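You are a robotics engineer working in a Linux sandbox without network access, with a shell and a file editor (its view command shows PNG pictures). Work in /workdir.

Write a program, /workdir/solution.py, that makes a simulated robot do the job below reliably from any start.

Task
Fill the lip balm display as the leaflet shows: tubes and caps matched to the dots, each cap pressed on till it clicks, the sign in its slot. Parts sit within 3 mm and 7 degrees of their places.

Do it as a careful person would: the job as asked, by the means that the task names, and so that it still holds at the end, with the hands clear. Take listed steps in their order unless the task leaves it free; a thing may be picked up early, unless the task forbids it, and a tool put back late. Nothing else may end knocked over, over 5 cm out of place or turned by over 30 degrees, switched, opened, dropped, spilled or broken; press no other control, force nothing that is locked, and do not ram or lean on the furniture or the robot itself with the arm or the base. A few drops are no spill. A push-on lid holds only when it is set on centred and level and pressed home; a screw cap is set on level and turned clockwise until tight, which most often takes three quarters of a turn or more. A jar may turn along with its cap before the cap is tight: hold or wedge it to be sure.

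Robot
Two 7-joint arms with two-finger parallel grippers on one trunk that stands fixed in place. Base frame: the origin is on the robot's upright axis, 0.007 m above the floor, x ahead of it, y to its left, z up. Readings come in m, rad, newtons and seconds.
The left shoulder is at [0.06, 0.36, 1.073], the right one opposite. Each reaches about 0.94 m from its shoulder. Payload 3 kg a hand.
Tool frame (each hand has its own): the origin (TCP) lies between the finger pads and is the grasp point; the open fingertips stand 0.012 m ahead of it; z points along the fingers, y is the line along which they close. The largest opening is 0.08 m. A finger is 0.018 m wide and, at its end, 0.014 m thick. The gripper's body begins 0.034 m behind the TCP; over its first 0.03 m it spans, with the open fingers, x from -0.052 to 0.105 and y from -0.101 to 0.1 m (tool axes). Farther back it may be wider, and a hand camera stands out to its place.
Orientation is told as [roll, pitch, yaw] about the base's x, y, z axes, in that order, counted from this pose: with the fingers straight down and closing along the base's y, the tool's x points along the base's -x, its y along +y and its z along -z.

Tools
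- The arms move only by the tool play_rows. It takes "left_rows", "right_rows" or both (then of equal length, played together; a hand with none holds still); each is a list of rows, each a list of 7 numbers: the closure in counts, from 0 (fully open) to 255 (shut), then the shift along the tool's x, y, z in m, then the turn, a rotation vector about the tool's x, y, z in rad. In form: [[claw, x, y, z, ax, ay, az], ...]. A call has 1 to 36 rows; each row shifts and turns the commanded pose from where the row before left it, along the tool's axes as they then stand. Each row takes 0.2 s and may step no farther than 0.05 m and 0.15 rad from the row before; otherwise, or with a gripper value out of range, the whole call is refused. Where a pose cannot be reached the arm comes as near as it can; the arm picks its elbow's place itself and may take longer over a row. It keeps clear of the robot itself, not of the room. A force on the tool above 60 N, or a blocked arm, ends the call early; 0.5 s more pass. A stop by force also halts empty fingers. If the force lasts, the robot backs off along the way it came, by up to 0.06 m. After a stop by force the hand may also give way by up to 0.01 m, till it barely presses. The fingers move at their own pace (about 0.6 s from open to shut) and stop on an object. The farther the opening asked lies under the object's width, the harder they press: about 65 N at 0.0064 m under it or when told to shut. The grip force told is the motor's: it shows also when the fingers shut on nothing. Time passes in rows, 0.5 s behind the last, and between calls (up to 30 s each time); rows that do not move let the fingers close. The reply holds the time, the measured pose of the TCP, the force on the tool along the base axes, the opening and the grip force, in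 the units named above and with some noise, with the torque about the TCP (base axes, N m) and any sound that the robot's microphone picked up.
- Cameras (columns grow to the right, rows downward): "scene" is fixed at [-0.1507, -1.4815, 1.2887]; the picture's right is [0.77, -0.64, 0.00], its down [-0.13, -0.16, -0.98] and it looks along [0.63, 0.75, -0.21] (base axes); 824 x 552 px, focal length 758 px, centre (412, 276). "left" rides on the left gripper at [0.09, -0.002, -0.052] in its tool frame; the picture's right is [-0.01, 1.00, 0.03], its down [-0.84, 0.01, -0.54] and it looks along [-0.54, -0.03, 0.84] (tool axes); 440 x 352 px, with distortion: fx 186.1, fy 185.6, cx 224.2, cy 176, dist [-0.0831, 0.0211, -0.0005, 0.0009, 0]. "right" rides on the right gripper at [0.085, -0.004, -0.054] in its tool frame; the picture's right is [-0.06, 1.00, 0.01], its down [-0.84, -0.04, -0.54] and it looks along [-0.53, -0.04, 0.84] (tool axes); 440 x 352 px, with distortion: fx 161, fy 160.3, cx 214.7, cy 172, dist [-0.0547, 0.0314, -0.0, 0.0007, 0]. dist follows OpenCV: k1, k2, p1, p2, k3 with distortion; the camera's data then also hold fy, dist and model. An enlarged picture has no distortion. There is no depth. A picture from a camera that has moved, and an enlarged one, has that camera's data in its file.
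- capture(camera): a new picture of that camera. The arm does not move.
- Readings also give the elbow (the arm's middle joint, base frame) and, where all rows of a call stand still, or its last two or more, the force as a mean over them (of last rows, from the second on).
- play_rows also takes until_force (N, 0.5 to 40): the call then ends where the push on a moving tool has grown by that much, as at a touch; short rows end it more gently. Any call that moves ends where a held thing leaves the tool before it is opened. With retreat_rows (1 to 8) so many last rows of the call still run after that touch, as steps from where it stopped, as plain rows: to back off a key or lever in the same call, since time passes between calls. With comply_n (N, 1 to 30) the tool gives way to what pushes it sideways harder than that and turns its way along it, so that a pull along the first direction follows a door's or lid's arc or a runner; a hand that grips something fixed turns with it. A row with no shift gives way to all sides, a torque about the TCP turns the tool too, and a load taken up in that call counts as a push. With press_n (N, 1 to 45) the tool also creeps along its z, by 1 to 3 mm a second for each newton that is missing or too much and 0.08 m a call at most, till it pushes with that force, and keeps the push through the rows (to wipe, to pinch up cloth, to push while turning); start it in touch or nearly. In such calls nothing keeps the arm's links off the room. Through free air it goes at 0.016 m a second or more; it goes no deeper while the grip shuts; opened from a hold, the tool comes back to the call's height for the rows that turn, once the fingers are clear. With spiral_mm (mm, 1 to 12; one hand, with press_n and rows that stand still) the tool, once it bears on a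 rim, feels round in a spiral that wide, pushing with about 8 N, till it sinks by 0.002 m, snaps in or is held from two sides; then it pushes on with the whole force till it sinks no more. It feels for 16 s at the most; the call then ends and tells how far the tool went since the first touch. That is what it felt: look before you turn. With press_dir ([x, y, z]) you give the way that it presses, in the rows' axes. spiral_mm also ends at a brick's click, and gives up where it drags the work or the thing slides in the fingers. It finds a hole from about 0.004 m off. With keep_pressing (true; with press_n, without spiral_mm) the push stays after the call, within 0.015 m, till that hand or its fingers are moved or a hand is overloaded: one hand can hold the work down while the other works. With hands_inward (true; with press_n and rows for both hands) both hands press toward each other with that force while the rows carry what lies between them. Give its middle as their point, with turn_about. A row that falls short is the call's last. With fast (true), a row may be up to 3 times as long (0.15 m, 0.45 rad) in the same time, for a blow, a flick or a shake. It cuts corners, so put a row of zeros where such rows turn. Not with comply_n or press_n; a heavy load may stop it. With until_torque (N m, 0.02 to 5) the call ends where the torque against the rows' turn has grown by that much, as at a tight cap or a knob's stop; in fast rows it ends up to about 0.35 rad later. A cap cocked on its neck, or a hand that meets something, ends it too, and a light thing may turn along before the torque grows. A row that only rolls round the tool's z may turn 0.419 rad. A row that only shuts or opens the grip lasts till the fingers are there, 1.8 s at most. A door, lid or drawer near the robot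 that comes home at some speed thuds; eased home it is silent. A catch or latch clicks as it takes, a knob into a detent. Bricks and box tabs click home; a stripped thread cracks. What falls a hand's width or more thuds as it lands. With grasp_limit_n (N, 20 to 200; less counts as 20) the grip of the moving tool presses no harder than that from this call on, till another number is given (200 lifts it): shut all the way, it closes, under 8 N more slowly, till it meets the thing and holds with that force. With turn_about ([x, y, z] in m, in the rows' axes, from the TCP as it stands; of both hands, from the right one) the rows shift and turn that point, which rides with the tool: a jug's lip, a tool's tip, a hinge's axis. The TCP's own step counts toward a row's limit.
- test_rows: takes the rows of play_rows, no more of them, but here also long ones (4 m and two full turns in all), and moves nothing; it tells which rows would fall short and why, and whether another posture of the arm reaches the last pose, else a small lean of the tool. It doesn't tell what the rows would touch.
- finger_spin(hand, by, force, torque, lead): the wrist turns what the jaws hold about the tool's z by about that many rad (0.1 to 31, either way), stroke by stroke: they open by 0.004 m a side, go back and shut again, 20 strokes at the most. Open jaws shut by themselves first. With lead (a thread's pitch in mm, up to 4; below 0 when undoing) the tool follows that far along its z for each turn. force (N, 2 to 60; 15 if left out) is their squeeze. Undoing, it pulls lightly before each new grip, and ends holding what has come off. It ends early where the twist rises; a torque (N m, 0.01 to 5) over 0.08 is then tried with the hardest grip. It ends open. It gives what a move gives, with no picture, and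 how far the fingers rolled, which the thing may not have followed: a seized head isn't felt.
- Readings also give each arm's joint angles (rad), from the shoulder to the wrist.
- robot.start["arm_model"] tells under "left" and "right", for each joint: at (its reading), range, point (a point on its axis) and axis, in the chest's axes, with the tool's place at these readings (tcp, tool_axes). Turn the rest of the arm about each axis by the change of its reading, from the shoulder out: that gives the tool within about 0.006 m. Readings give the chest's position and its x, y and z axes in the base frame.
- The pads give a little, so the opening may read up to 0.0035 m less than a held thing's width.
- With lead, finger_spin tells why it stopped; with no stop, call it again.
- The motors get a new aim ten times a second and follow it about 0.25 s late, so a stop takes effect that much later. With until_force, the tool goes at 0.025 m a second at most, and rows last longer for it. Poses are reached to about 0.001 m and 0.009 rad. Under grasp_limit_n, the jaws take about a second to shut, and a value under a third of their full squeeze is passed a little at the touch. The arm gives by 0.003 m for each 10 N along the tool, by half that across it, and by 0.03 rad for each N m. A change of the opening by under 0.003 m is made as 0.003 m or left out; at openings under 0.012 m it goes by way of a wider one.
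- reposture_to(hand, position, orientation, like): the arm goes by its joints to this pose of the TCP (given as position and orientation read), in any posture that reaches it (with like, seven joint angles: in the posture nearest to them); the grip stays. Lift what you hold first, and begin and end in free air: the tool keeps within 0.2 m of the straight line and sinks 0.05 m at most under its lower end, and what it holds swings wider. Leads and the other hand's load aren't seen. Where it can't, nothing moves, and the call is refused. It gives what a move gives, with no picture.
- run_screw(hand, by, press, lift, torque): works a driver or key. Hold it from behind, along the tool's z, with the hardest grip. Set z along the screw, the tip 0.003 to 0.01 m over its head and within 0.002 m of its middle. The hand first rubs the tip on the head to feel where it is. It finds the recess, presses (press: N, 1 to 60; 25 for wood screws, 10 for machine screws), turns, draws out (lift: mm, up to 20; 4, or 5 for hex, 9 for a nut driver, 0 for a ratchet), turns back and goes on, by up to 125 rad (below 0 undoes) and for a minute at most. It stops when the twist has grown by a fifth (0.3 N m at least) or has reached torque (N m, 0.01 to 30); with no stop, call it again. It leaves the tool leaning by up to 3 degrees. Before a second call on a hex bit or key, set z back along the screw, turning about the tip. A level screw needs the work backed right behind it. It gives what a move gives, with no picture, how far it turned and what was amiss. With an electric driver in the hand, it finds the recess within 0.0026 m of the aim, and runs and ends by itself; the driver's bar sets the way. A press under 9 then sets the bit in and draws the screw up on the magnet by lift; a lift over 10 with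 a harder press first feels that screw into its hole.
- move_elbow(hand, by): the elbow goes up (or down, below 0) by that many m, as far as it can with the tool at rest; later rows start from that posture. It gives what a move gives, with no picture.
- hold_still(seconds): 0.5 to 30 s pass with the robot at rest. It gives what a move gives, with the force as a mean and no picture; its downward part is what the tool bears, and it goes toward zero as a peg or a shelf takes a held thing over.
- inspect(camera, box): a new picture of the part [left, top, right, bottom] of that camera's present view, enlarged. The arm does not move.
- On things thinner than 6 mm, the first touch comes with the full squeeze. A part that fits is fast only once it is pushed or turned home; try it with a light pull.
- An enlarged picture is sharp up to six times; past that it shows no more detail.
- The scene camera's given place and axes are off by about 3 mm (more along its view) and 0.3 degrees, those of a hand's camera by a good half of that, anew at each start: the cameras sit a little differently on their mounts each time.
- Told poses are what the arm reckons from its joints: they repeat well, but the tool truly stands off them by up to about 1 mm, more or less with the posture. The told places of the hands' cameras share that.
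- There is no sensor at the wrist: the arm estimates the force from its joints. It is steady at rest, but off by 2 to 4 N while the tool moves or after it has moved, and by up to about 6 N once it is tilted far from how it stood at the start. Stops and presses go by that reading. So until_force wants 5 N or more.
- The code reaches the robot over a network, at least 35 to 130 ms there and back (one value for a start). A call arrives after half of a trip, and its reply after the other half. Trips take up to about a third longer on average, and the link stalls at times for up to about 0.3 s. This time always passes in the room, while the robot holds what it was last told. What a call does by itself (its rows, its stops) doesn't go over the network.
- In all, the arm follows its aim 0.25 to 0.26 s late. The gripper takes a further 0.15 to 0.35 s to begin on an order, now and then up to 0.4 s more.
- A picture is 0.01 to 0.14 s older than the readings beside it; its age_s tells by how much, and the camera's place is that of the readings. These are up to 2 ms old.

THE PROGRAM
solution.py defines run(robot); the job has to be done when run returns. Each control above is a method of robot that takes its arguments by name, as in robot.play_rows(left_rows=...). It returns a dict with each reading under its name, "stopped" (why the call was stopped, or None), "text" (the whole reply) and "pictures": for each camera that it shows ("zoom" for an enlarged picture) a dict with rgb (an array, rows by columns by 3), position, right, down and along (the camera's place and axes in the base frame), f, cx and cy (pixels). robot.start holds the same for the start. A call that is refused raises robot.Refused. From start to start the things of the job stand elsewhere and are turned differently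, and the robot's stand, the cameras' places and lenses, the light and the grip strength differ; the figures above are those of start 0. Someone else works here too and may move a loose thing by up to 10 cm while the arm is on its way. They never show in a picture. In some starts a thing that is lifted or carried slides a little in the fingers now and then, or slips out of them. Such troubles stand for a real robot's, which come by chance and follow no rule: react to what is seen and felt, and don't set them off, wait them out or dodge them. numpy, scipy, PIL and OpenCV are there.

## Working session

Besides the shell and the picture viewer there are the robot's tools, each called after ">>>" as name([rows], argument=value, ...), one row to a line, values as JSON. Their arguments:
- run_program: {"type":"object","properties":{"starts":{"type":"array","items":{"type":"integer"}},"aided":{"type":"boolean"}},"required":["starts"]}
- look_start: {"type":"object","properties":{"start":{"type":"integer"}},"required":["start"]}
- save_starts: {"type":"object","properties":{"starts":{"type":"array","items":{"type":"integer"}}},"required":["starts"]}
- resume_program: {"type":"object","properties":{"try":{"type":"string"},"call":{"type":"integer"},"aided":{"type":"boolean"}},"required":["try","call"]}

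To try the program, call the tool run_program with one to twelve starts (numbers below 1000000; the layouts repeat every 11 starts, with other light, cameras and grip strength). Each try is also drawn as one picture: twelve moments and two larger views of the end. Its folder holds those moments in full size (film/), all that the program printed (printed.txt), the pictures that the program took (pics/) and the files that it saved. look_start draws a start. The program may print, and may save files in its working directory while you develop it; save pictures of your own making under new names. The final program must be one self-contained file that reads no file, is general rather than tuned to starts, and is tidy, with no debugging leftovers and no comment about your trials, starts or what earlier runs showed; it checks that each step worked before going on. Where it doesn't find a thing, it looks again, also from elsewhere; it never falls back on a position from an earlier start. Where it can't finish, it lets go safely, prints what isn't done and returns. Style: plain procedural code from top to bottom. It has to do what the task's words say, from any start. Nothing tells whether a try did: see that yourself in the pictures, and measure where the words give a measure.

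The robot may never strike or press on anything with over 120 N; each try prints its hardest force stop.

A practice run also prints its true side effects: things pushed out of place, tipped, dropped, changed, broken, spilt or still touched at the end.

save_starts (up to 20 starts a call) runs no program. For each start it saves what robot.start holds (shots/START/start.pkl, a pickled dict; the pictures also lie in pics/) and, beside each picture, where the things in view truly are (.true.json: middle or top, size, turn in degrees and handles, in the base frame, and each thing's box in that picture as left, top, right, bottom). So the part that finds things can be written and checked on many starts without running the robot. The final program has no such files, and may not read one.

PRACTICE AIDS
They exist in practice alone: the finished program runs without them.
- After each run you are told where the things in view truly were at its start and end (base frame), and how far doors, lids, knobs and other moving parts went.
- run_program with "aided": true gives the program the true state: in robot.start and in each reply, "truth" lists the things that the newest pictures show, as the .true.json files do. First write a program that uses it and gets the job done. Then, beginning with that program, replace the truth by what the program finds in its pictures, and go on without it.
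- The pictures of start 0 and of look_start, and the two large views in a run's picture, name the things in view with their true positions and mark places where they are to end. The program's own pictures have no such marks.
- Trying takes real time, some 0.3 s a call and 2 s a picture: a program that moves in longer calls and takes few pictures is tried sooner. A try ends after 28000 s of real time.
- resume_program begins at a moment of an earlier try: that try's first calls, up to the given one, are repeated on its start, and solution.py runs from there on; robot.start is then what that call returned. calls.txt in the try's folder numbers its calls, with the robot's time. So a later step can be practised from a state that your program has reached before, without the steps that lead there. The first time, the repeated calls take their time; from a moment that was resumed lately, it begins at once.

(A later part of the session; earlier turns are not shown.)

```bash
cd /workdir && cat src/p5_find.py
```

```text
# ---------------------------------------------------------------- finding things

def guess_stand(view):
    """Find the pattern of the seven dots.  Returns the stand's pose and its apparent scale, or None."""
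    spots = {colour: size(np.subtract(hole, (DOT_AHEAD, 0, 0))) for colour, hole in HOLES.items()}
    wanted = {colour: complex(*spot[:2]) for colour, spot in spots.items()}
    seen = {}
    for colour, spot in spots.items():
        seen[colour] = []
        for blob in blobs(view, colour, 4):
            point = on_level(view, blob.mean(axis=0), world["mat"] + spot[2])
            if 0.1 < len(blob) / (np.pi * (size(DOT_RADIUS) * pixels_per_metre(view, point)) ** 2) < 2.5:
                seen[colour].append(complex(*point[:2]))
    best, best_score = None, 3.0
    for one, two in combinations(HOLES, 2):
        for a, b in product(seen[one], seen[two]):
            factor = (b - a) / (wanted[two] - wanted[one])
            origin = a - factor * wanted[one]
            if 0.8 < abs(factor) < 1.25:
                misses = [min([abs(point - origin - factor * wanted[colour]) for point in seen[colour]], default=1)
                          for colour in HOLES]
                score = np.sum(np.exp(-(np.array(misses) / 0.005) ** 2))
                if score > best_score:
                    pose = np.array([origin.real, origin.imag, world["mat"]]), yawed(np.angle(factor))
                    best, best_score = (pose, abs(factor)), score
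    return best


def measure_kit(views):
    """Measure the mat's height and the kit's scale from the stand as both cameras see it."""
    guesses = [(view, guess_stand(view)) for view in views]
    guesses = [(view, *guess) for view, guess in guesses if guess]
    if len({view["arm"]["name"] for view, _, _ in guesses}) < 2:
        return False
    sights = [unit(placed(pose, (0, 0, 40)) - view["eye"]) for view, pose, _ in guesses]
    across = [np.eye(3) - np.outer(sight, sight) for sight in sights]
    middle = np.linalg.solve(sum(across), sum(each @ view["eye"] for each, (view, _, _) in zip(across, guesses)))
    view, pose, factor = guesses[0]
    scale = world["scale"] * factor * (view["eye"][2] - middle[2]) / (view["eye"] - placed(pose, (0, 0, 40)))[2]
    pose = middle - 40 * MM * scale * UP, pose[1]

    def outline(numbers, seen_by):
        offset = numbers[5:] * seen_by["arm"]["side"]
        axes = yawed(numbers[3]) @ pose[1] * (1 + numbers[4]) * scale / world["scale"]
        return stand_outline((pose[0] + numbers[:3] + offset, axes))

    spread = [0.005] * 3 + [0.05, 0.03] + [1.2 * MM] * 3
    numbers, share, _ = fit_outline([view for view, _, _ in guesses], outline, spread, 0.004, hidden_test(STAND))
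    if share < 0.6:
        return False
    world["stand"] = pose[0] + numbers[:3], yawed(numbers[3]) @ pose[1]
    world["mat"], world["scale"] = world["stand"][0][2], scale * (1 + numbers[4])
    return True


def follow_stand(views):
    """Measure the stand's pose anew, wherever it now is.  Returns how far it has gone, or None if it isn't seen."""
    before = world["stand"]
    last = np.r_[before[0][:2], world["mat"]], before[1]
    nearby = [shifted(last, (x * MM, y * MM, 0)) for y, x in product((0, -7, 7), (0, 7, -7, 14, 21))]
    for guess in chain(nearby[:1], (guess[0] for guess in map(guess_stand, views) if guess), nearby[1:]):
        world["stand"] = guess
        pose, share = fit_pose(views, STAND, guess, (0.004, 0.004, MM), (0, 0, 0.04), 0.004)
        if share > 0.6:
            world["stand"] = pose
            return np.abs(placed(pose, bounds_of(STAND)) - placed(before, bounds_of(STAND))).max()
    world["stand"] = before
    return None


def colour_scores(views, thing, feet, axes, hidden=None):
    """For each guess at a round part: how much of its colour lies inside and around it, and how much is in sight."""
    radius, length = size(RADIUS[thing[0]]), size(COLOURED_LENGTH[thing[0]])
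    inner = [(u, v, 0) for u in (-0.65, 0, 0.65) for v in (-0.8, -0.4, 0, 0.4, 0.8)]
    outer = [(u, v, 0) for u in (-1.45, 1.45) for v in (-0.6, 0, 0.6)]
    outer += [(u, v, v) for u in (-0.5, 0, 0.5) for v in (-1, 1)]
    u, v, beyond = np.array(inner + outer).T
    inside, outside, in_sight = np.zeros((3, len(feet)))
    for view in views if len(feet) else ():
        centres = feet + axes * length / 2
        sight = unit(centres - view["eye"])
        sideways = unit(np.cross(axes, sight))
        end_on = np.abs(np.sum(axes * sight, axis=1, keepdims=True))
        extent = length / 2 * np.sqrt(1 - end_on ** 2) + radius * end_on * np.sqrt(np.maximum(1 - u ** 2, 0))
        points = (centres[:, None] + (radius * u)[:, None] * sideways[:, None]
                  + (v * extent + 0.45 * radius * beyond)[..., None] * np.cross(sight, sideways)[:, None])
        pixels = project(view, points)
        match = sample(np.float32(colour_mask(view, thing[1])), pixels)
        shown = in_picture(view, pixels)
        if hidden and shown.any():
            shown[shown] = ~hidden(view, (points - radius * sight[:, None])[shown])
        weight = shown[:, :len(inner)].mean(axis=1)
        inside += (match * shown)[:, :len(inner)].mean(axis=1)
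        outside += (match * shown)[:, len(inner):].mean(axis=1) * weight
        in_sight += weight
    return inside / (in_sight + 0.15), outside / (in_sight + 0.15), in_sight


def sightings(views, thing):
    """The middles of the patches that have a part's colour and about its size, as (view, pixel)."""
    found = []
    for view in views:
        for blob in blobs(view, thing[1]):
            point = on_level(view, blob.mean(axis=0), world["mat"] + 0.02)
            if 0.3 < len(blob) / (size(RADIUS[thing[0]]) * pixels_per_metre(view, point)) ** 2 < 40:
                found.append((view, blob.mean(axis=0)))
    return found


def with_room(thing, guesses):
    """Those guesses that are within reach and do not put the part inside another one."""
    middles = guesses[:, :3] + guesses[:, 3:] * size(COLOURED_LENGTH[thing[0]]) / 2
    room = np.linalg.norm(middles[:, None] - solids(thing)[0][:, :3], axis=2).min(axis=1, initial=1.0)
    within = np.all((middles[:, :2] > WORK_AREA[0]) & (middles[:, :2] < WORK_AREA[1]), axis=1)
    return guesses[within & (room > 1.5 * size(RADIUS[thing[0]]))]


def resting_guesses(thing, seen):
    """Where a part could stand or lie on something level, or sit in the display: rows of (foot, axis)."""
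    radius, length = size(RADIUS[thing[0]]), size(COLOURED_LENGTH[thing[0]])
    level_axes = np.array([direction(90 * DEG, heading) for heading in np.arange(0, 180, 15) * DEG])
    guesses = [np.zeros((0, 6))]
    for (view, pixel), level in product(seen, world["mat"] + size([0] + [high[2] for _, high in STAND_BLOCKS[:2]])):
        middles = np.array([on_level(view, pixel, level + share * length) for share in np.linspace(0.1, 0.9, 9)])
        feet = np.c_[middles[:, :2], np.full(len(middles), level)]
        guesses.append(np.c_[feet, np.tile(UP, (len(feet), 1))][np.abs(support_height(feet) - level) < MM])
        middle = on_level(view, pixel, level + radius)
        if abs(support_height(middle[None])[0] - level) < MM:
            guesses.append(np.c_[middle - level_axes * length / 2, level_axes])
    seats = [np.r_[seat_of((thing[0], colour))[0], UP] for colour in HOLES
             if (("tube", colour) in world["done"]) == (thing[0] == "cap") and (thing[0], colour) not in world["done"]]
    return np.vstack([with_room(thing, np.concatenate(guesses)), *seats])


def leaning_guesses(thing, seen):
    """Guesses in all directions about the points where most lines of sight to the part's colour cross."""
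    half = size(COLOURED_LENGTH[thing[0]]) / 2
    points = np.array([on_level(*each, world["mat"] + height) for each in seen for height in np.arange(0, 0.11, 0.003)])
    points = with_room(thing, np.c_[points, np.zeros_like(points)])[:, :3]
    misses = [np.cross(points - view["eye"], unit(rays(view, pixel))) for view, pixel in seen]
    votes = np.exp(-np.sum(np.square(misses), axis=2) / 0.005 ** 2).sum(axis=0)
    axes = np.array([direction(slant, heading) for slant in np.arange(0, 91, 15) * DEG
                     for heading in np.linspace(0, 2 * np.pi, int(24 * np.sin(slant)) + 1, endpoint=False)])
    guesses = [np.zeros((0, 6))]
    while len(guesses) < 10 and votes.any():
        middle = points[votes.argmax()]
        votes[np.linalg.norm(points - middle, axis=1) < 0.012] = 0
        guesses += [np.c_[middle - axes * half * share, axes] for share in (0.8, 1.0, 1.2)]
    return np.concatenate(guesses)


def fit_resting(views, thing, pose, search, height_known=True):
    """Refine the pose of a thing that is at rest."""
    shift = search, search, MM if height_known else search
    if thing == SIGN:
        turning = (0.004 if height_known else 0.1), 0.1, 0.08
        return fit_pose(views, SIGN, pose, shift, turning, search, (0, 0, SIGN_HEIGHT))
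    turning, steepness = 0.0, abs(pose[1][2, 2])
    if steepness < 0.999:
        pose, turning = (pose[0], axes_along(pose[1][:, 2])), (0.15, 0.01 if height_known and steepness < 0.03 else 0.15, 0)
    return fit_pose(views, thing, pose, shift, turning, search, (0, 0, LENGTH[thing[0]] / 2))


def end_for_end(thing, pose):
    """A part turned over, so that its coloured body stays where it is."""
    return turned_about(pose, placed(pose, (0, 0, COLOURED_LENGTH[thing[0]] / 2)), np.pi * pose[1][:, 0])


def mouth_evidence(views, cap, pose):
    """Above zero if a cap's mouth, which is darker than its rim, is at the end where the pose has it."""
    circle = np.array([direction(90 * DEG, angle) for angle in np.arange(0, 360, 15) * DEG])
    hidden, evidence = hidden_test(cap), 0.0
    for view in views:
        facing = unit(view["eye"] - middle_of(cap, pose)) @ pose[1][:, 2]
        rings = placed(pose, np.multiply.outer((7.0, 4.5, 3.0, 1.5), circle) + CAP_LENGTH * UP * (facing > 0))
        pixels = project(view, rings)
        if abs(facing) > 0.25 and in_picture(view, pixels).all() and not hidden(view, rings[0]).any():
            values = sample(view["hsv"], pixels)[..., 2]
            brightness = np.percentile(values[1:], 15) / max(np.median(values[0]), 1)
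            evidence += facing * abs(facing) * np.clip(brightness - 0.78, -0.15, 0.15)
    return evidence


def best_guess(views, thing, guesses, last_seen, height_known):
    """Fit the likeliest guesses at a part.  Returns the best one's rating, pose and share of outline found."""
    inside, around, _ = colour_scores(views, thing, guesses[:, :3], guesses[:, 3:])
    guesses = guesses[np.argsort(around - inside - 0.2 * (guesses[:, 5] == 1))[:80]]
    bonus = 0.12 * (guesses[:, 5] == 1)
    if last_seen:
        guesses, bonus = np.vstack([guesses, np.r_[last_seen[0], last_seen[1][:, 2]]]), np.r_[bonus, 0.2]
    inside, around, in_sight = colour_scores(views, thing, guesses[:, :3], guesses[:, 3:], hidden_test(thing))
    scores = inside - around + bonus - 0.15 * np.clip(2 - in_sight, 0, 2)
    found, tried = [(0.0, None, 0.0)], []
    for i in np.argsort(-scores):
        if scores[i] < max(0.3, scores.max() - 0.12) or len(tried) == 3:
            break
        if all(np.linalg.norm(guesses[i, :3] - each) > 0.006 for each in tried):
            tried.append(guesses[i, :3])
            starts = [(guesses[i, :3], rotation_between(UP, guesses[i, 3:]))]
            if thing[0] == "tube" and not (height_known and is_upright(starts[0])):
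                starts.append(end_for_end(thing, starts[0]))
            for start in starts:
                pose, share = fit_resting(views, thing, start, 0.004, height_known)
                if lowest(thing, pose) > world["mat"] - 0.011:
                    found.append((share + scores[i], pose, share))
    return max(found, key=lambda each: each[0])


def polish_tube(views, tube, pose):
    """Fit a tube again from around a pose, since its long sides hold a fit even where its ends are off."""
    if is_upright(pose):
        starts = [shifted(pose, (x, y, 0)) for x, y in product((0, -0.007, 0.007), repeat=2)]
    else:
        starts = [shifted(each, along * pose[1][:, 2])
                  for each in (pose, end_for_end(tube, pose)) for along in (0, -0.005, 0.005)]
    pose, share = max((fit_resting(views, tube, start, 0.004) for start in starts), key=lambda each: each[1])
    if not is_upright(pose):
        for start in (pose, end_for_end(tube, pose)):
            free = fit_resting(views, tube, fit_resting(views, tube, start, 0.004, False)[0], 0.003, False)
            if free[1] > share + 0.06:
                pose, share = free
    return pose, share


def find_part(views, thing, last_seen):
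    """The likeliest pose of a part, and the share of its outline that was found there."""
    seen = sightings(views, thing)
    rating, pose, share = best_guess(views, thing, resting_guesses(thing, seen), last_seen, True)
    if seen and (share < 0.65 or not is_upright(pose)):
        leaning = best_guess(views, thing, leaning_guesses(thing, seen), None, False)
        if leaning[0] > rating and leaning[2] > share + 0.08:
            _, pose, share = leaning
        if pose and thing[0] == "tube":
            pose, share = polish_tube(views, thing, pose)
    if pose and thing[0] == "cap" and mouth_evidence(views, thing, pose) < 0:
        pose = end_for_end(thing, pose)
    return pose, share


def fit_in_slot(views):
    """Fit the sign in its slot, where it may lean either way or sit too high."""
    seat, pivot = seat_of(SIGN), (0, 0, SLOT_DEPTH / 2)
    views, fits = [view for view in views if shows_face(view, seat)], [(None, 0.0)]
    for lean, lift in product((0, -4, 4), (0, 0.009)):
        start = shifted(turned_about(seat, placed(seat, pivot), lean * DEG * seat[1][:, 1]), lift * UP)
        if presence(views, SIGN, start) != 0:
            fits.append(fit_pose(views, SIGN, start, (0, 0.002, 0.008), (0.05, 0.05, 0.005), 0.008, pivot))
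    return max(fits, key=lambda each: each[1])


def sign_guesses(views, slants):
    """Poses that put the sign's stripe on a long green patch, with the sign at these slants and an edge on the mat."""
    guesses, half, level = [], size(SIGN_HALF_LENGTH), size(SIGN_HEIGHT - SIGN_STRIPE / 2)
    for view in views:
        for blob, slant in product(blobs(view, "stripe", 15), np.multiply(slants, DEG)):
            points = on_level(view, blob, world["mat"] + max(level * np.cos(slant), 2 * MM))
            middle = points.mean(axis=0)
            along = np.linalg.svd(points - middle, full_matrices=False)[2][0]
            along *= np.sign(along[1])
            spread, axes = (points - middle) @ along, yawed(np.arctan2(-along[0], along[1])) @ turn([0, slant, 0])
            if 0.9 < np.ptp(spread) / half < 2.4:
                guesses += [(middle + offset * along - level * axes[:, 2], axes)
                            for offset in (spread.min() + half, spread.max() - half)]
    return guesses


def fit_face(views, pose, search, height_known):
    """Fit the sign in those views that show its face."""
    return fit_resting([view for view in views if shows_face(view, pose)], SIGN, pose, search, height_known)


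def find_sign(views, last_seen):
    """Find the sign by its long green stripe: in its slot, standing on the mat, or else fallen over."""
    found = [fit_in_slot(views)] + [fit_face(views, guess, 0.005, True) for guess in sign_guesses(views, [0])]
    if max(share for _, share in found) < 0.6:
        guesses = sign_guesses(views, np.outer((-1, 1), (5, 20, 35, 50, 65, 76, 84, 90, 98)).ravel())
        guesses.sort(key=lambda guess: -(presence(views, SIGN, guess) or 0))
        for guess in guesses[:16] + [last_seen] * bool(last_seen):
            pose, share = fit_face(views, fit_face(views, guess, 0.012, False)[0], 0.005, False)
            if presence(views, SIGN, pose):
                found.append((pose, share))
    return max((each for each in found if each[1] > 0.45), key=lambda each: each[1], default=(None, 0.0))


def presence(views, thing, pose):
    """How clearly a thing's colour shows where it should be, or None if that place is out of sight."""
    if thing[0] == "tube":
        # Seen from its end, a tube hides behind its white neck.
        views = [view for view in views if unit(view["eye"] - pose[0]) @ pose[1][:, 2] < 0.92]
    if thing != SIGN:
        # Blur washes out the colour of a part that is only a few pixels wide.
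        views = [view for view in views if size(RADIUS[thing[0]]) * pixels_per_metre(view, pose[0]) > 5]
        inside, _, in_sight = colour_scores(views, thing, pose[0][None], pose[1][None, :, 2], hidden_test(thing))
        return inside[0] if in_sight[0] > 0.6 else None
    stripe = placed(pose, np.linspace((0, -66, 85), (0, 66, 85), 20))
    matches = []
    for view in views:
        if not shows_face(view, pose) or size(SIGN_STRIPE) * pixels_per_metre(view, stripe[10]) < 5:
            continue
        pixels = project(view, stripe)
        nearby = cv2.dilate(colour_map(view, "stripe"), np.ones((7, 7), np.uint8))
        matches.extend(sample(nearby, pixels[None])[0][in_picture(view, pixels) & ~hidden_test(SIGN)(view, stripe)])
    return np.mean(matches) if len(matches) > 12 else None


def review(views, near):
    """Check that the loose things in sight are still there, and refine those near a point."""
    gone = []
    for thing, pose in list(world["loose"].items()):
        score = presence(views, thing, pose)
        if score is None or score > 0.12 and np.linalg.norm(pose[0] - near) > 0.15:
            continue
        refined, share = fit_resting(views, thing, pose, 0.003)
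        if share > 0.6:
            world["loose"][thing] = refined
        elif score <= 0.12 and world["missed"].count(thing) < 2:
            gone.append(thing)
    if gone:
        world["missed"] += gone
        raise RuntimeError("no longer seen where it was: " + ", ".join(map(named, gone)))


def fit_pads(view, start):
    """How far, along the camera's axes, the hand's pads are seen from their places, and the share that fits."""
    def outline(numbers, _):
        return pad_outline(shifted(view["tool"], view["axes"] @ (start + numbers)), view["arm"]["width"])

    numbers, share, _ = fit_outline([view], outline, (MM, MM, 3 * MM), 0.006,
                                    lambda _, points: np.zeros(len(points), bool))
    return start + numbers, share


def calibrate_camera(robot, arm):
    """Correct the camera's given place by where it sees the hand's own pads."""
    arm["claw"], fits = 0, []
    for x, y in ((0.55, 0.17), (0.58, 0.22), (0.52, 0.20)):
        travel(robot, arm, (np.array([x, arm["side"] * y, 0.95]), tool_axes(0, -30 * DEG)))
        view = look(robot, arm, np.concatenate([stroke[0] for stroke in pad_outline(arm["at"], arm["width"])]))
        fits += [fit_pads(view, np.multiply(start, MM)) for start in product((0, -2, 2), (0,), (0, -4, 4))]
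        shift, share = max(fits, key=lambda each: each[1])
        if share > 0.7:
            arm["camera_shift"] = -arm["camera_axes"] @ shift
            return


def overview(robot, arm, place, band):
    """Three pictures side by side of a band of the work top."""
    if not arm["held"]:
        arm["claw"] = 0
    travel(robot, arm, (np.multiply(place, (1, arm["side"], 1)), tool_axes(0)))
    views = []
    for aside in (0.0, -0.22, 0.22):
        y = arm["at"][0][1] + aside
        frame = np.array([(band[0], y, 0), (band[1], y, 0.09), (band[1], y - 0.13, 0.03), (band[1], y + 0.13, 0.03)])
        views.append(look(robot, arm, frame + world["mat"] * UP, 0.005))
        if world["stand"] is None and aside == 0:
            balance_white(views[0])
    return views


def is_in_place(thing, pose):
    """Whether a thing at this pose is in its place in the display.  The sign may lean, a cap may want pressing."""
    off = middle_of(thing, pose) - middle_of(thing, seat_of(thing))
    aside, above = np.multiply({"tube": (2.8, 2.5), "cap": (2.8, 5), "sign": (6, 2.5)}[thing[0]], MM)
    return np.linalg.norm(off[:2]) < aside and abs(off[2]) < above and angle_between(pose[1][:, 2], UP) < 7 * DEG


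def find_things(views, last_seen):
    """Find each thing that is neither in its place nor in a hand.  Returns the least sure one's share."""
    for thing in list(world["done"]):
        score = presence(views, thing, seat_of(thing))
        if score is not None and score < 0.12:
            world["done"].discard(thing)
            world["clicked"].discard(thing)
    world["loose"], shares = {}, {}
    wanted = [SIGN] + [(kind, colour) for kind in ("tube", "cap") for colour in HOLES]
    wanted = [thing for thing in wanted if thing not in known_poses()]
    # The second round knows what hides what.
    for thing in wanted + wanted:
        world["loose"].pop(thing, None)
        last = last_seen.get(thing)
        pose, shares[thing] = find_sign(views, last) if thing == SIGN else find_part(views, thing, last)
        if shares[thing] > 0.38:
            world["loose"][thing] = pose
    return min(shares.values(), default=1.0)


def find_clutter(views):
    """The points just over the mat, near the low parts, at which all views show the wood of some holder."""
    points = np.array(list(product(*map(np.arange, *WORK_AREA, (0.003, 0.003)), [world["mat"] + 0.007])))
    near = np.zeros(len(points), bool)
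    for thing, pose in world["loose"].items():
        if thing[0] == "cap" or not is_upright(pose):
            around = size(LENGTH[thing[0]] / 2 + (120 if thing == SIGN else 28))
            near |= np.linalg.norm((points - middle_of(thing, pose))[:, :2], axis=1) < around
    points, hidden, (beads, boxes) = points[near], hidden_test(), solids()
    points = points[np.all(np.linalg.norm(points[:, None] - beads[:, :3], axis=2) > beads[:, 3] + 0.004, axis=1)]
    for pose, *box in boxes:
        points = points[gaps_to(np.array([box]), (points - pose[0]) @ pose[1]) > 0.004]
    shown, tinted = np.zeros((2, len(points)))
    for view in views if len(points) else ():
        pixels = project(view, points)
        in_sight = in_picture(view, pixels) & ~hidden(view, points)
        hue, saturation, _ = sample(view["hsv"], pixels[None])[0].T
        shown += in_sight
        tinted += in_sight & (saturation > 0.17) & (np.abs(hue - 35) < 25)
    return points[(tinted >= 2) & (tinted > 0.8 * shown)]


def survey(robot):
    """Find the stand and all the loose things, looking from more places while one is missing or in doubt."""
    views, last_seen = [], world["loose"]
    world["views"] = views
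    for number, lookout in enumerate(LOOKOUTS):
        for arm in innermost_first():
            views += overview(robot, arm, *lookout)
        if number == 0 or world["stand"] is None and not measure_kit(views):
            continue
        if follow_stand(views) is not None and find_things(views, last_seen) > 0.57:
            break
    if world["stand"] is None:
        raise RuntimeError("the stand was not found")
    for thing, pose in list(world["loose"].items()):
        if is_in_place(thing, pose):
            del world["loose"][thing]
            world["done"].add(thing)
    things = {**world["loose"], STAND: world["stand"]}
    world["far"] = max(world["far"], *(placed(pose, bounds_of(thing))[:, 0].max() for thing, pose in things.items()))
    world["clutter"], world["surveyed"] = np.vstack([find_clutter(views), *world["bumps"]]), True
```

```bash
cd /workdir && cat src/p6_plan.py
```

```text
# ---------------------------------------------------------------- choosing grasps
# A pose's cost grows as the arm nears the end of its reach or the hand comes close to something.

def clearance(arm, pose, width, spots):
    """The hand's least distance from the spots, the mat and the leaflet that leans behind the kit."""
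    boxes = boxes_with_camera(arm, width)
    over_mat = pose[0][2] - world["mat"] + lowest_corner(boxes[len(FINGER_BOXES) * 2:], pose[1][2])
    leaflet, facing = np.array([world["far"] + 0.035, 0, world["mat"]]), unit(np.array([-1, 0, 0.4]))
    before_leaflet = (pose[0] - leaflet) @ facing + lowest_corner(boxes, facing @ pose[1])
    if min(over_mat, before_leaflet) < 0:
        return 0.0
    local = (spots[:, :3] - pose[0]) @ pose[1]
    close = (local[:, 2] < -0.02) | np.all(np.abs(local) < (0.032, width / 2 + 0.047, 0.032), axis=1)
    return min(over_mat, before_leaflet, np.min(gaps_to(boxes, local[close]) - spots[close, 3], initial=1.0))


def clutter_cost(pose, width):
    """How much of the low clutter on the mat lies where the fingers would be."""
    local = (world["clutter"] - pose[0]) @ pose[1]
    local = local[np.all(np.abs(local) < (0.014, width / 2 + 0.03, 0.016), axis=1)]
    return np.sum(np.clip(1 - gaps_to(hand_boxes(width), local) / 0.003, 0, 1))


def pose_cost(arm, pose, width, spots):
    reach = max(stretch(arm, pose[0] + lift * UP, pose[1][:, 2]) for lift in (0, 0.035))
    if reach > REACH or pose[1][2, 2] > -0.35:
        return np.inf
    wrist = abs(wrist_turn(arm, pose)[1])
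    gap = clearance(arm, pose, width, spots) if wrist < 148 * DEG else 0.0
    if gap < 1.5 * MM:
        return np.inf
    strain = (max(reach - 0.685, 0) / 0.018) ** 2 + (wrist / (150 * DEG)) ** 4
    return strain + (max(0.011 - gap, 0) / 0.0035) ** 2 + clutter_cost(pose, width)


def grasp_at(nominal_mm, axes):
    """A thing's pose in the tool frame when the pads' middle is on this point of it, with the tool at these axes."""
    return in_frame((size(nominal_mm) - PAD_MIDDLE * MM * axes[:, 2], axes), (np.zeros(3), np.eye(3)))


def is_by_ends(in_hand):
    return abs(in_hand[1][1, 2]) > 0.7


def span_of(thing, in_hand):
    """How far a thing holds the pads apart."""
    return size(LENGTH[thing[0]] if is_by_ends(in_hand) else 2 * RADIUS[thing[0]])


def best_holding(arm, part, pose, in_hand, width, spots):
    """The cheapest way round a part's axis to hold it at this pose: (cost, the tool's pose).

    At a part that isn't upright the hand may stay a little higher, to keep the fingertips off the ground.
    """
    support, floor = support_height(middle_of(part, pose)[None])[0], lowest(part, pose)
    if support > world["mat"]:
        floor = max(floor, support)
    axes, fingers = axes_along(pose[1][:, 2]), hand_boxes(width)[:len(FINGER_BOXES) * 2]
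    best = np.inf, None
    for spin in np.arange(0, 360, 10) * DEG:
        tool = tool_holding((pose[0], axes @ yawed(spin)), in_hand)
        lift = max(floor + 2 * MM - tool[0][2] - lowest_corner(fingers, tool[1][2]), 0)
        if lift < (2.5 if is_upright(pose) else 7.5) * MM:
            tool = shifted(tool, lift * UP)
            cost = pose_cost(arm, tool, width, spots) + (lift / 0.005) ** 2
            best = min(best, (cost, tool), key=lambda each: each[0])
    return best


def best_goal(arm, part, in_hand, goals, spots, bound=np.inf):
    """Of goals given as (cost, pose), the cheapest one for a part that is held so: (cost, pose, the tool's pose)."""
    best = np.inf, None, None
    for cost, goal in goals:
        if cost < min(best[0], bound):
            holding, tool = best_holding(arm, part, goal, in_hand, span_of(part, in_hand) + RELEASE_SPARE, spots)
            if tool:
                cost += holding + (angle_between(tool[1][:, 2], -UP) / (25 * DEG)) ** 2
                best = min(best, (cost, goal, tool), key=lambda each: each[0])
    return best


def part_grasps(part, upright):
    """The ways to hold a part as (own cost, its pose in the hand).  A fallen one may also be taken by its ends."""
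    heights = (GRASP_HEIGHTS if upright else FALLEN_HEIGHTS)[part[0]]
    tilts = sorted(range(-65, 60, 5) if upright else range(-175, 180, 10), key=abs)
    grasps = [(0.5 * rank + 3 * abs(aside), grasp_at((aside, 0, height), tool_axes(0, tilt * DEG)))
              for aside in (0, -4.5, 4.5) for tilt in tilts for rank, height in enumerate(heights)]
    if not upright:
        grasps += [(2 + abs(aside), grasp_at((aside, 0, LENGTH[part[0]] / 2), turn([way * 90 * DEG, 0, 0])))
                   for aside in (0, -3, 3, -5.5, 5.5) for way in (-1, 1)]
    palm = BODY_BOXES[0][1][2] * MM
    return [grasp for grasp in grasps if placed(grasp[1], bounds_of(part))[:, 2].min() > palm + 4 * MM]


def around_goal(part, goal):
    """The obstacles at a goal.  They don't include the tube that a cap goes on."""
    return obstacles(goal[0], part, ("tube", part[1]) if is_in_place(part, goal) else None)


def plan_part(part, goals):
    """The best grasp that serves both for picking a part up and for one of the goals: (cost, arm, pose)."""
    pose = world["loose"][part]
    here, there = obstacles(pose[0], part), around_goal(part, goals[0][1])
    best = np.inf, None, None
    for (cost, in_hand), arm in product(part_grasps(part, is_upright(pose)), arms.values()):
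        tilt = angle_between(in_hand[1][:, 2], -UP)
        least = min(own + ((tilt - angle_between(goal[1][:, 2], UP)) / (25 * DEG)) ** 2 for own, goal in goals)
        if cost + least < best[0]:
            picking, tool = best_holding(arm, part, pose, in_hand, span_of(part, in_hand) + PICK_SPARE, here)
            cost += picking
            if cost + least < best[0]:
                cost += best_goal(arm, part, in_frame(tool, pose), goals, there, best[0] - cost)[0]
                best = min(best, (cost, arm, tool), key=lambda each: each[0])
    return best


def plan_press(cap):
    """The best pose for shut fingertips on top of a cap: (cost, arm, pose)."""
    seat = seat_of(cap)
    spots = obstacles(seat[0], cap, ("tube", cap[1]))
    best = np.inf, None, None
    for tilt, arm in product(sorted(range(-30, 35, 5), key=abs), arms.values()):
        cost = (tilt / 10) ** 2 + 4 * (np.linalg.norm(arm["at"][0] - seat[0]) > 0.1)
        if cost < best[0]:
            axes = tool_axes(0, tilt * DEG)
            touching = np.array([6.0 * np.sign(tilt), 0, 12.2]) * MM
            in_hand = in_frame((size(CAP_LENGTH) * UP - axes @ touching, axes), (np.zeros(3), np.eye(3)))
            pressing, tool = best_holding(arm, cap, seat, in_hand, 0.0, spots)
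            best = min(best, (cost + pressing, arm, tool), key=lambda each: each[0])
    return best


def slot_entry(lean, depth, dip=0.0, inset=0.0):
    """The sign's pose when it leans toward the robot and reaches this far (m) into the slot.

    dip turns it so that one corner leads (the left one above zero), inset keeps that corner off the slot's end.
    """
    leaning = world["stand"][1] @ turn([0, -lean, 0])
    axes, end = leaning @ turn([-dip, 0, 0]), np.sign(dip) * SIGN_HALF_LENGTH
    corner = placed(world["stand"], (SLOT_X, end, SLOT_TOP)) - leaning @ (0, np.sign(dip) * inset, depth)
    return corner - size(end) * axes[:, 1], axes


def depth_at(lean):
    """How far a leaning sign goes into the slot before it would jam."""
    return size(min(3 + 1.2 / np.tan(lean + 0.001), SLOT_DEPTH))


def best_lean(arm, in_hand, spots):
    """The least costly lean at which this arm can bring the held sign into the slot: (cost, lean)."""
    options = []
    for degrees in (0, 3, 8, 12):
        tool = tool_holding(slot_entry(degrees * DEG, depth_at(degrees * DEG)), in_hand)
        options.append((pose_cost(arm, tool, SIGN_OPENING, spots) + degrees / 3 + 8 * (degrees > 3), degrees * DEG))
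    return min(options)


def sign_pinches(arm):
    """The pinches on the sign's top edge as (own cost, cost at the slot, the sign's pose in the hand)."""
    spots, pinches = obstacles(seat_of(SIGN)[0], SIGN), []
    for tilt, along, side in product(range(-50, 60, 10), (0, -25, 25, -50, 50), (-90, 90)):
        in_hand = grasp_at((0, along, PINCH_HEIGHT), tool_axes(side * DEG, tilt * DEG))
        sees_end = abs((arm["camera_place"] - in_hand[0]) @ in_hand[1][:, 1]) > size(SIGN_HALF_LENGTH + 15)
        cost = (tilt / 30) ** 2 + (along / 60) ** 2 + 1.5 * (not sees_end)
        pinches.append((cost, best_lean(arm, in_hand, spots)[0], in_hand))
    return sorted(pinches, key=lambda pinch: pinch[0])


def least_slot_cost():
    return min(cost + at_slot for arm in arms.values() for cost, at_slot, _ in sign_pinches(arm))


def top_edge(pose):
    return box_spots(pose, *size([(0, -SIGN_HALF_LENGTH, SIGN_HEIGHT), (0, SIGN_HALF_LENGTH, SIGN_HEIGHT)]), 0.005)


def tipped_sign(pose, lean):
    """The sign turned about the pinch so that it leans toward the robot.

    The pinch stays straight over the foot, since a sign that is pulled over would jam in its holder.
    """
    axes = rotation_between(pose[1][:, 0], pose[1][:, 0] * (1, 1, 0)) @ pose[1]
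    upright = middle_of(SIGN, pose) - size(SIGN_HEIGHT / 2) * axes[:, 2], axes
    return turned_about(upright, placed(upright, (0, 0, PINCH_HEIGHT)), -lean * axes[:, 1])


def plan_sign():
    """The best pinch for picking the sign up: (cost, arm, pose, the sign's pose in the hand).

    The hand may lean for more reach.  If the pinch does not serve at the slot, it leaves room for the other hand.
    """
    pose = world["loose"][SIGN]
    spots, passing_on = obstacles(pose[0], SIGN), least_slot_cost() + HANDOVER_COST
    best = np.inf, None, None, None
    for arm in arms.values():
        for own, at_slot, in_hand in sign_pinches(arm):
            outward = arm["side"] * ((0, 0, -0.06) - in_hand[0]) @ in_hand[1][:, 1]
            later = min(at_slot, passing_on + (max(0.06 - outward, 0) / 0.02) ** 2)
            for lean in sorted(range(-10, 26, 2), key=abs):
                cost = own + later + (lean / 6) ** 2
                if cost < best[0]:
                    tipped = tipped_sign(pose, lean * DEG)
                    tool = tool_holding(tipped, in_hand)
                    cost += pose_cost(arm, tool, SIGN_PICK_OPENING, np.concatenate([spots, top_edge(tipped)]))
                    best = min(best, (cost, arm, tool, in_hand), key=lambda each: each[0])
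    return best


def plan_take_over(giver):
    """The best pinch for the other hand on the held sign: (cost, the sign's pose in that hand)."""
    taker, pose = other_arm(giver), held_pose(giver)
    hand = [box_spots(giver["at"], *box, 0.012, 0.012) for box in boxes_with_camera(giver, SIGN_OPENING)]
    spots = np.concatenate(hand + [top_edge(pose)])
    best = np.inf, None
    for own, at_slot, in_hand in sign_pinches(taker):
        cost, tool = own + min(at_slot, 40), tool_holding(pose, in_hand)
        if cost < best[0]:
            cost += max(pose_cost(taker, each, SIGN_OPENING, spots) for each in (tool, drawn_back(tool, 0.05)))
            best = min(best, (cost, in_hand), key=lambda each: each[0])
    return best


def is_bare_mat(views, point):
    """Whether a patch around the point is plain and pale in the views that show it."""
    patch = point + np.array(list(product(np.linspace(-0.02, 0.02, 11), np.linspace(-0.02, 0.02, 11), [0])))
    hidden, verdicts = hidden_test(), []
    for view in views:
        pixels = project(view, patch)
        shown = in_picture(view, pixels) & ~hidden(view, patch)
        if shown.mean() > 0.7:
            _, saturation, value = sample(view["hsv"], pixels[None])[0][shown].T
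            verdicts.append(saturation.max() < 0.2 and value.min() > 0.65 * np.median(value))
    return bool(verdicts) and all(verdicts)


def free_place(part):
    """A point on bare mat with room around it, as near as can be to where both arms reach with ease."""
    spots = obstacles(np.array([0.7, 0.0]), part)
    options = []
    for x, y in product(np.arange(0.62, 0.78, 0.015), np.arange(-0.14, 0.15, 0.02)):
        room = np.linalg.norm(spots[:, :2] - (x, y), axis=1).min(initial=1.0)
        options.append((np.hypot(x - 0.68, y) + 5 * max(0.06 - room, 0), x, y, room))
    for _, x, y, room in sorted(options):
        point = np.array([x, y, world["mat"]])
        if room > 0.03 and is_bare_mat(world["views"], point):
            return point
    raise RuntimeError("there is no free place on the mat")


def mat_goals(part):
    """The poses in which a part can be left at a free place as (cost, pose), the upright one first.

    If it has to lie, its top should point toward the robot, since the hand leans that way to stand it up.
    """
    place = free_place(part)
    goals = [(3, (place, np.eye(3)))]
    for slant, heading in product((90, 110, 180), np.arange(0, 360, 30) * DEG):
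        axis = direction(slant * DEG, heading)
        pose = place - size(LENGTH[part[0]] / 2) * axis, axes_along(axis)
        cost = 12 + (slant - 90) / 5 + 3 * (1 + np.cos(heading)) ** 2
        goals.append((cost, shifted(pose, (world["mat"] - lowest(part, pose)) * UP)))
    return sorted(goals, key=lambda goal: goal[0])
```

```bash
cd /workdir && cat src/p7_parts.py
```

```text
# ---------------------------------------------------------------- picking up

def look_at(robot, arm, things, margin=0.01):
    """A picture that frames these things, given as pairs (thing, pose)."""
    return look(robot, arm, np.concatenate([placed(pose, bounds_of(thing)) for thing, pose in things]), margin)


def follow(thing, grasp, before):
    """A grasp that was made for a thing's earlier pose, brought to where the thing is now known to be."""
    now = world["loose"][thing]
    point = (0, 0, LENGTH[thing[0]] / 2) if thing == SIGN else in_frame(before, grasp)[0] * UP / size(1)
    was, has_become = (complex(*pose[1][:2, 1 if thing == SIGN else 2]) for pose in (before, now))
    if abs(was) > 0.5:
        grasp = turned_about(grasp, placed(before, point), np.angle(has_become / was) * UP)
    return shifted(grasp, placed(now, point) - placed(before, point))


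def mark_bump(arm, width):
    """Count the place of the fingertips as clutter from now on, so that the next grasp is another one."""
    tips = np.array(list(product((-0.006, 0, 0.006), (-width / 2 - 0.007, width / 2 + 0.007), (0.011, 0.013))))
    world["bumps"] += list(arm["at"][0] + tips @ arm["at"][1].T)


def approach(robot, arm, thing, grasp, width):
    """Bring the open hand down to a grasp, looking twice on the way, and correct it by what is seen."""
    park(robot, other_arm(arm))
    if is_wound_up(arm):
        park(robot, arm)
    arm["claw"] = claw_for(width)
    travel(robot, arm, grasp)
    pose = world["loose"][thing]
    around = pose[0] + 0.03 * UP + corners((-0.08, -0.08, 0), (0.08, 0.08, 0))
    review([look(robot, arm, np.r_[around, placed(pose, bounds_of(thing))])], pose[0])
    grasp, pose = follow(thing, grasp, pose), world["loose"][thing]
    if clearance(arm, grasp, width, obstacles(pose[0], thing)) < 0.5 * MM:
        raise RuntimeError(f"there is no room for the hand at the {named(thing)}")
    heights = arm["aim"][0][2] - 0.01, grasp[0][2] + 0.06, grasp[0][2] + 0.03
    move(robot, arm, [raised_to(arm, grasp, height) for height in heights], 0.03)
    view = look_at(robot, arm, [(thing, pose)], 0.015)
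    seen, share = fit_resting([view], thing, pose, 0.005)
    arm["in_doubt"] = share < 0.6 or not is_upright(pose)
    if share > 0.4:
        world["loose"][thing] = seen
    elif thing == SIGN or presence([view], thing, pose) is not None:
        raise RuntimeError(f"the {named(thing)} is not under the hand")
    grasp = follow(thing, grasp, pose)
    play(robot, arm, [(arm["aim"][0] + (grasp[0] - arm["at"][0]) * (1, 1, 0) - 0.004 * UP, grasp[1])], still=1)
    if lower_till_touch(robot, arm, arm["aim"][0][2] - grasp[0][2], 8) and arm["at"][0][2] > grasp[0][2] + 3 * MM:
        mark_bump(arm, width)
        raise RuntimeError(f"the hand met something on its way down to the {named(thing)}")


def let_go(robot, arm, width):
    arm["held"] = None
    set_fingers(robot, arm, width)


def grip(robot, arm, thing, in_hand):
    """Shut the fingers and check that the thing is between them."""
    open_width = arm["width"]
    if thing == SIGN:
        # Shut briskly, so that the tipping sign has no time to sink between the pads.
        set_fingers(robot, arm, 0.0, grasp_limit_n=200)
    set_fingers(robot, arm, 0.0, grasp_limit_n=22)
    least, most = (0.3 * MM, 0.009) if thing == SIGN else span_of(thing, in_hand) + np.array([-0.005, 0.002])
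    if not least < arm["width"] < most:
        mark_bump(arm, open_width)
        let_go(robot, arm, open_width)
        raise RuntimeError(f"the fingers did not close on the {named(thing)}")
    arm.update(held=thing, in_hand=in_hand)


def take(robot, arm, part):
    """Grip the part, which centres and straightens it between the pads, and lift it."""
    pose = in_frame(arm["at"], world["loose"][part])
    axis = unit(pose[1][:, 2] * ((0, 1, 0) if is_by_ends(pose) else (1, 0, 1)))
    foot = middle_of(part, pose) * (1, 0, 1) - size(LENGTH[part[0]] / 2) * axis
    grip(robot, arm, part, (foot, axes_along(axis)))
    del world["loose"][part]
    move(robot, arm, [shifted(arm["aim"], 0.03 * UP)], 0.006)


def neighbours(part):
    """The loose parts that may be in the way at a part or at its place, nearest first."""
    places = np.array([middle_of(part, world["loose"][part]), seat_of(part)[0]])
    distances = {other: np.linalg.norm((middle_of(other, pose) - places)[:, :2], axis=1).min()
                 for other, pose in world["loose"].items() if other not in (part, SIGN)}
    return sorted((other for other in distances if distances[other] < 0.11), key=distances.get)


def choose_pick(candidates):
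    """Which part to pick up and how: (cost, arm, pose, part, whether it goes straight to its place).

    A part goes by way of the mat if no one grasp serves for the whole way.  If no candidate can be grasped at all,
    a neighbour is put aside.
    """
    plans = []
    for part in candidates:
        upright, relays = is_upright(world["loose"][part]), world["relayed"].count(part)
        plans.append((*plan_part(part, [(0, seat_of(part))]), part, True))
        if plans[-1][0] > 6:
            goals = [(cost + 20 * relays * (is_upright(goal) == upright), goal) for cost, goal in mat_goals(part)]
            plans.append((*plan_part(part, goals[:1] if upright else goals), part, False))
        if min(plan[0] for plan in plans) < (4 + 8 * bool(relays) if upright else 40):
            break
    for part in neighbours(candidates[0]):
        if min(plan[0] for plan in plans) == np.inf and world["relayed"].count(part) < 2:
            plans.append((*plan_part(part, mat_goals(part)), part, False))
    return min(plans, key=lambda plan: plan[0])


def pick_part(robot, candidates):
    """Pick up one of these parts.  Fallen ones and those that were put down on the way come first."""
    cost, arm, grasp, part, direct = choose_pick(
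        sorted(candidates, key=lambda each: (is_upright(world["loose"][each]), each not in world["relayed"])))
    if cost == np.inf:
        raise RuntimeError("no grasp was found for the " + " or the ".join(named(each) for each in candidates))
    approach(robot, arm, part, grasp, span_of(part, in_frame(grasp, world["loose"][part])) + PICK_SPARE)
    arm["tries_left"] = 2 if direct else 0
    take(robot, arm, part)


# ---------------------------------------------------------------- putting in tubes and caps

def measure_in_hand(arm, view):
    """Find how a part sits between the pads, which may have let it slide.  Returns whether it was seen."""
    thing, hidden = arm["held"], hidden_test(arm["held"])
    before = from_frame(view["tool"], arm["in_hand"])
    pads, axes = view["tool"][0] + PAD_MIDDLE * MM * view["tool"][1][:, 2], view["tool"][1]

    def adjusted(pose, numbers):
        return shifted(turned_about(pose, pads, numbers[3] * axes[:, 1]), axes @ numbers[:3])

    # A cap is so short that a swing looks much like a shift; it is only reckoned with when there is a reason.
    swings = (0, -8, 8, -20, 20) if thing[0] == "tube" or arm["in_doubt"] else (0,)
    results = []
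    for swing, slide in product(swings, (0, 3.5, 7, 12, -5)):
        start = adjusted(before, (0, 0, slide * MM, swing * DEG))
        spread = (2 if arm["in_doubt"] else 0.6) * MM, 0.5 * MM, 2 * MM, 0.08 if swing else 0.004
        numbers, share, _ = fit_outline([view], lambda n, _: outline_of(thing, adjusted(start, n), view, start),
                                        spread, 0.003, hidden)
        results.append((share - 0.25 * (swing != 0), adjusted(start, numbers)))
        if share > 0.75:
            break
    share, pose = max(results, key=lambda each: each[0])
    if share > 0.3:
        arm["in_hand"] = in_frame(view["tool"], pose)
    return share > 0.3


def straight_over(arm, point):
    """The tool's pose that brings the held part upright with its lower end at this point."""
    axes = arm["aim"][1]
    axis = axes @ arm["in_hand"][1][:, 2]
    if angle_between(axis, UP) > 1.2 * DEG:
        axes = rotation_between(axis, UP) @ axes
    return point - axes @ arm["in_hand"][0], axes


def carry_over(robot, arm, goals):
    """Carry the held part to above the best of the goals.  Returns that goal and the tool's pose for it."""
    part = arm["held"]
    _, goal, tool = best_goal(arm, part, arm["in_hand"], goals, around_goal(part, goals[0][1]))
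    if tool is None:
        raise RuntimeError(f"the {named(part)} cannot be put in place as it is held")
    park(robot, other_arm(arm))
    travel(robot, arm, tool)
    return goal, tool


def check_stand(view):
    """Measure the stand anew.  Returns whether it is still where the hand was sent for it."""
    gone = follow_stand([view])
    if gone is None:
        raise RuntimeError("the stand is not seen")
    return gone < 0.008


def measure_standing(view, thing):
    """The pose of a tube or a cap in the display, where it may lean a little."""
    start = shifted(seat_of(thing), (thing[0] == "cap") * size(CAP_PROUD) * UP)
    pose, share = fit_pose([view], thing, start, (0.6 * MM, 0.6 * MM, 2 * MM), (0.02, 0.02, 0), 0.005)
    if share > 0.35 and is_in_place(thing, pose):
        return pose
    if world["missed"].count(thing) < 2:
        world["missed"].append(thing)
        world["done"].discard(thing)
        raise RuntimeError(f"the {named(thing)} is not seen in its place")
    return start


def mouth_of(thing, view=None):
    """Where a part's lower end goes in: the hole's mouth for a tube, the top of its tube for a cap."""
    tube = "tube", thing[1]
    if thing == tube:
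        return placed(world["stand"], HOLES[thing[1]])
    return placed(measure_standing(view, tube) if view else seat_of(tube), (0, 0, TUBE_LENGTH))


def line_up(robot, arm):
    """Hold the part just over its hole or tube, correcting by sight.  Returns that mouth's place."""
    thing, tube = arm["held"], ("tube", arm["held"][1])
    for _ in range(3):
        move(robot, arm, [straight_over(arm, mouth_of(thing) + 0.008 * UP)], 0.03)
        view = look_at(robot, arm, [(STAND, world["stand"]), (thing, held_pose(arm))], 0.0)
        if not check_stand(view):
            raise RuntimeError("the stand has moved")
        if thing != tube:
            view = look_at(robot, arm, [(thing, held_pose(arm)), (tube, seat_of(tube))], 0.004)
        if not measure_in_hand(arm, view):
            raise RuntimeError(f"the {named(thing)} is not seen in the hand")
        mouth = mouth_of(thing, view)
        off = mouth - held_pose(arm)[0]
        if angle_between(held_pose(arm)[1][:, 2], UP) < 2.5 * DEG and -0.012 < off[2] < -0.004:
            break
    for _ in range(2):
        off = mouth - held_pose(arm)[0]
        if np.linalg.norm(off[:2]) > 0.2 * MM:
            play(robot, arm, [shifted(arm["aim"], off * (1, 1, 0) - 1.6 * MM * UP)], still=2)
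    return mouth


def push_in(robot, arm, mouth, depth):
    """Lower the held part till it touches.  Returns whether it went in below the mouth by about this depth."""
    for force in (6, 10):
        lower_till_touch(robot, arm, held_pose(arm)[0][2] - mouth[2] + depth + 4 * MM, force)
        reached = mouth[2] - held_pose(arm)[0][2]
        if reached < 2 * MM or reached > depth - 2.5 * MM:
            break
    return reached > depth - 5 * MM


def feel_in(robot, arm):
    """Search for the opening in a small spiral under a light push."""
    play(robot, arm, [], still=3, press_n=9, spiral_mm=3, press_dir=(-UP @ arm["aim"][1]).tolist())
    arm["aim"] = arm["at"][0], arm["aim"][1]


def fit_part(robot, arm):
    """Put the held tube into its hole, or the held cap on its tube, and let go."""
    thing = arm["held"]
    for _ in range(3):
        carry_over(robot, arm, [(0, seat_of(thing))])
        view = look_at(robot, arm, [(STAND, world["stand"]), (thing, held_pose(arm))])
        measure_in_hand(arm, view)
        if check_stand(view):
            break
    review([view], seat_of(thing)[0])
    depth = size(HOLE_DEPTH if thing[0] == "tube" else TUBE_LENGTH - TUBE_BODY - CAP_PROUD)
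    for attempt in range(4):
        mouth, clicks = line_up(robot, arm), world["clicks"]
        if push_in(robot, arm, mouth, depth):
            break
        if attempt:
            feel_in(robot, arm)
            if push_in(robot, arm, mouth, depth):
                break
        rise(robot, arm, max(mouth[2] - held_pose(arm)[0][2], 0) + 0.01)
        arm["in_doubt"] = True
    else:
        raise RuntimeError(f"the {named(thing)} would not go in")
    let_go(robot, arm, span_of(thing, arm["in_hand"]) + RELEASE_SPARE)
    world["done"].add(thing)
    if world["clicks"] > clicks:
        world["clicked"].add(thing)
    rise(robot, arm, 0.035)
    if is_finished(thing):
        confirm_seated(robot, arm, thing)


def confirm_seated(robot, arm, thing):
    """Look whether a tube or cap is down in its place.  Returns its pose."""
    return measure_standing(look_at(robot, arm, [(thing, seat_of(thing))], 0.018), thing)


def press_cap(robot, cap):
    """Press a cap down with the shut fingertips, harder in stages, till it clicks."""
    _, arm, tool = plan_press(cap)
    if tool is None:
        raise RuntimeError(f"the {named(cap)} cannot be reached for pressing")
    park(robot, other_arm(arm))
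    arm["claw"], above = claw_for(size(2 * CAP_RADIUS) + RELEASE_SPARE), shifted(tool, 0.03 * UP)
    shift, turning = in_frame(arm["aim"], above)
    if np.linalg.norm(shift) > 0.03 or Rotation.from_matrix(turning).magnitude() > 0.3:
        travel(robot, arm, tool)
    move(robot, arm, [above], 0.03)
    top = (0, 0, CAP_LENGTH)
    tool = shifted(tool, placed(confirm_seated(robot, arm, cap), top) - placed(seat_of(cap), top))
    arm["claw"], clicks = 255, world["clicks"]
    move(robot, arm, [above, above, shifted(tool, 0.004 * UP)], 0.01)
    if arm["width"] > 3 * MM:
        set_fingers(robot, arm, 0.0)
    if not lower_till_touch(robot, arm, 0.018, 6):
        raise RuntimeError(f"the fingertips missed the {named(cap)}")
    start, down = arm["aim"], (-UP @ arm["aim"][1]).tolist()
    for force in (13, 21, 29, 37, 45, 45, None):
        if world["clicks"] > clicks:
            break
        # The arm bends under the load, which would carry the fingertips aside.
        steady = shifted(arm["aim"], (start[0] - arm["at"][0]) * (1, 1, 0))
        if force is None:
            play(robot, arm, [shifted(steady, -0.006 * UP)], 0.001, still=2)
        elif play(robot, arm, [steady], still=2, press_n=force, press_dir=down):
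            break
    eased = shifted(start, 0.8 * MM * max(arm["force"][2], 0) * UP)
    play(robot, arm, [eased, shifted(eased, 0.03 * UP)], 0.012, still=2)
    if world["clicks"] == clicks:
        raise RuntimeError(f"the {named(cap)} did not click")
    world["clicked"].add(cap)


def set_down(robot, arm):
    """Stand the held part on a free place of the mat, or lay it there if the grasp allows no more, and let go."""
    part = arm["held"]
    goal, tool = carry_over(robot, arm, mat_goals(part))
    if is_upright(goal):
        for height, margin in ((0.009, 0.03), (0.005, 0.015)):
            measure_in_hand(arm, look_at(robot, arm, [(part, held_pose(arm))], margin))
            move(robot, arm, [straight_over(arm, goal[0] + height * UP)], 0.03)
    else:
        move(robot, arm, [shifted(tool, 0.012 * UP)], 0.03)
    for force in (5, 8):
        lower_till_touch(robot, arm, lowest(part, held_pose(arm)) - world["mat"] + 0.005, force)
        if lowest(part, held_pose(arm)) < world["mat"] + 2 * MM:
            break
    world["loose"][part] = np.r_[held_pose(arm)[0][:2], goal[0][2]], goal[1]
    world["relayed"].append(part)
    world["surveyed"] = is_upright(goal) and not (arm["in_doubt"] and part[0] == "cap")
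    let_go(robot, arm, span_of(part, arm["in_hand"]) + PICK_SPARE)
    rise(robot, arm, 0.035)
```

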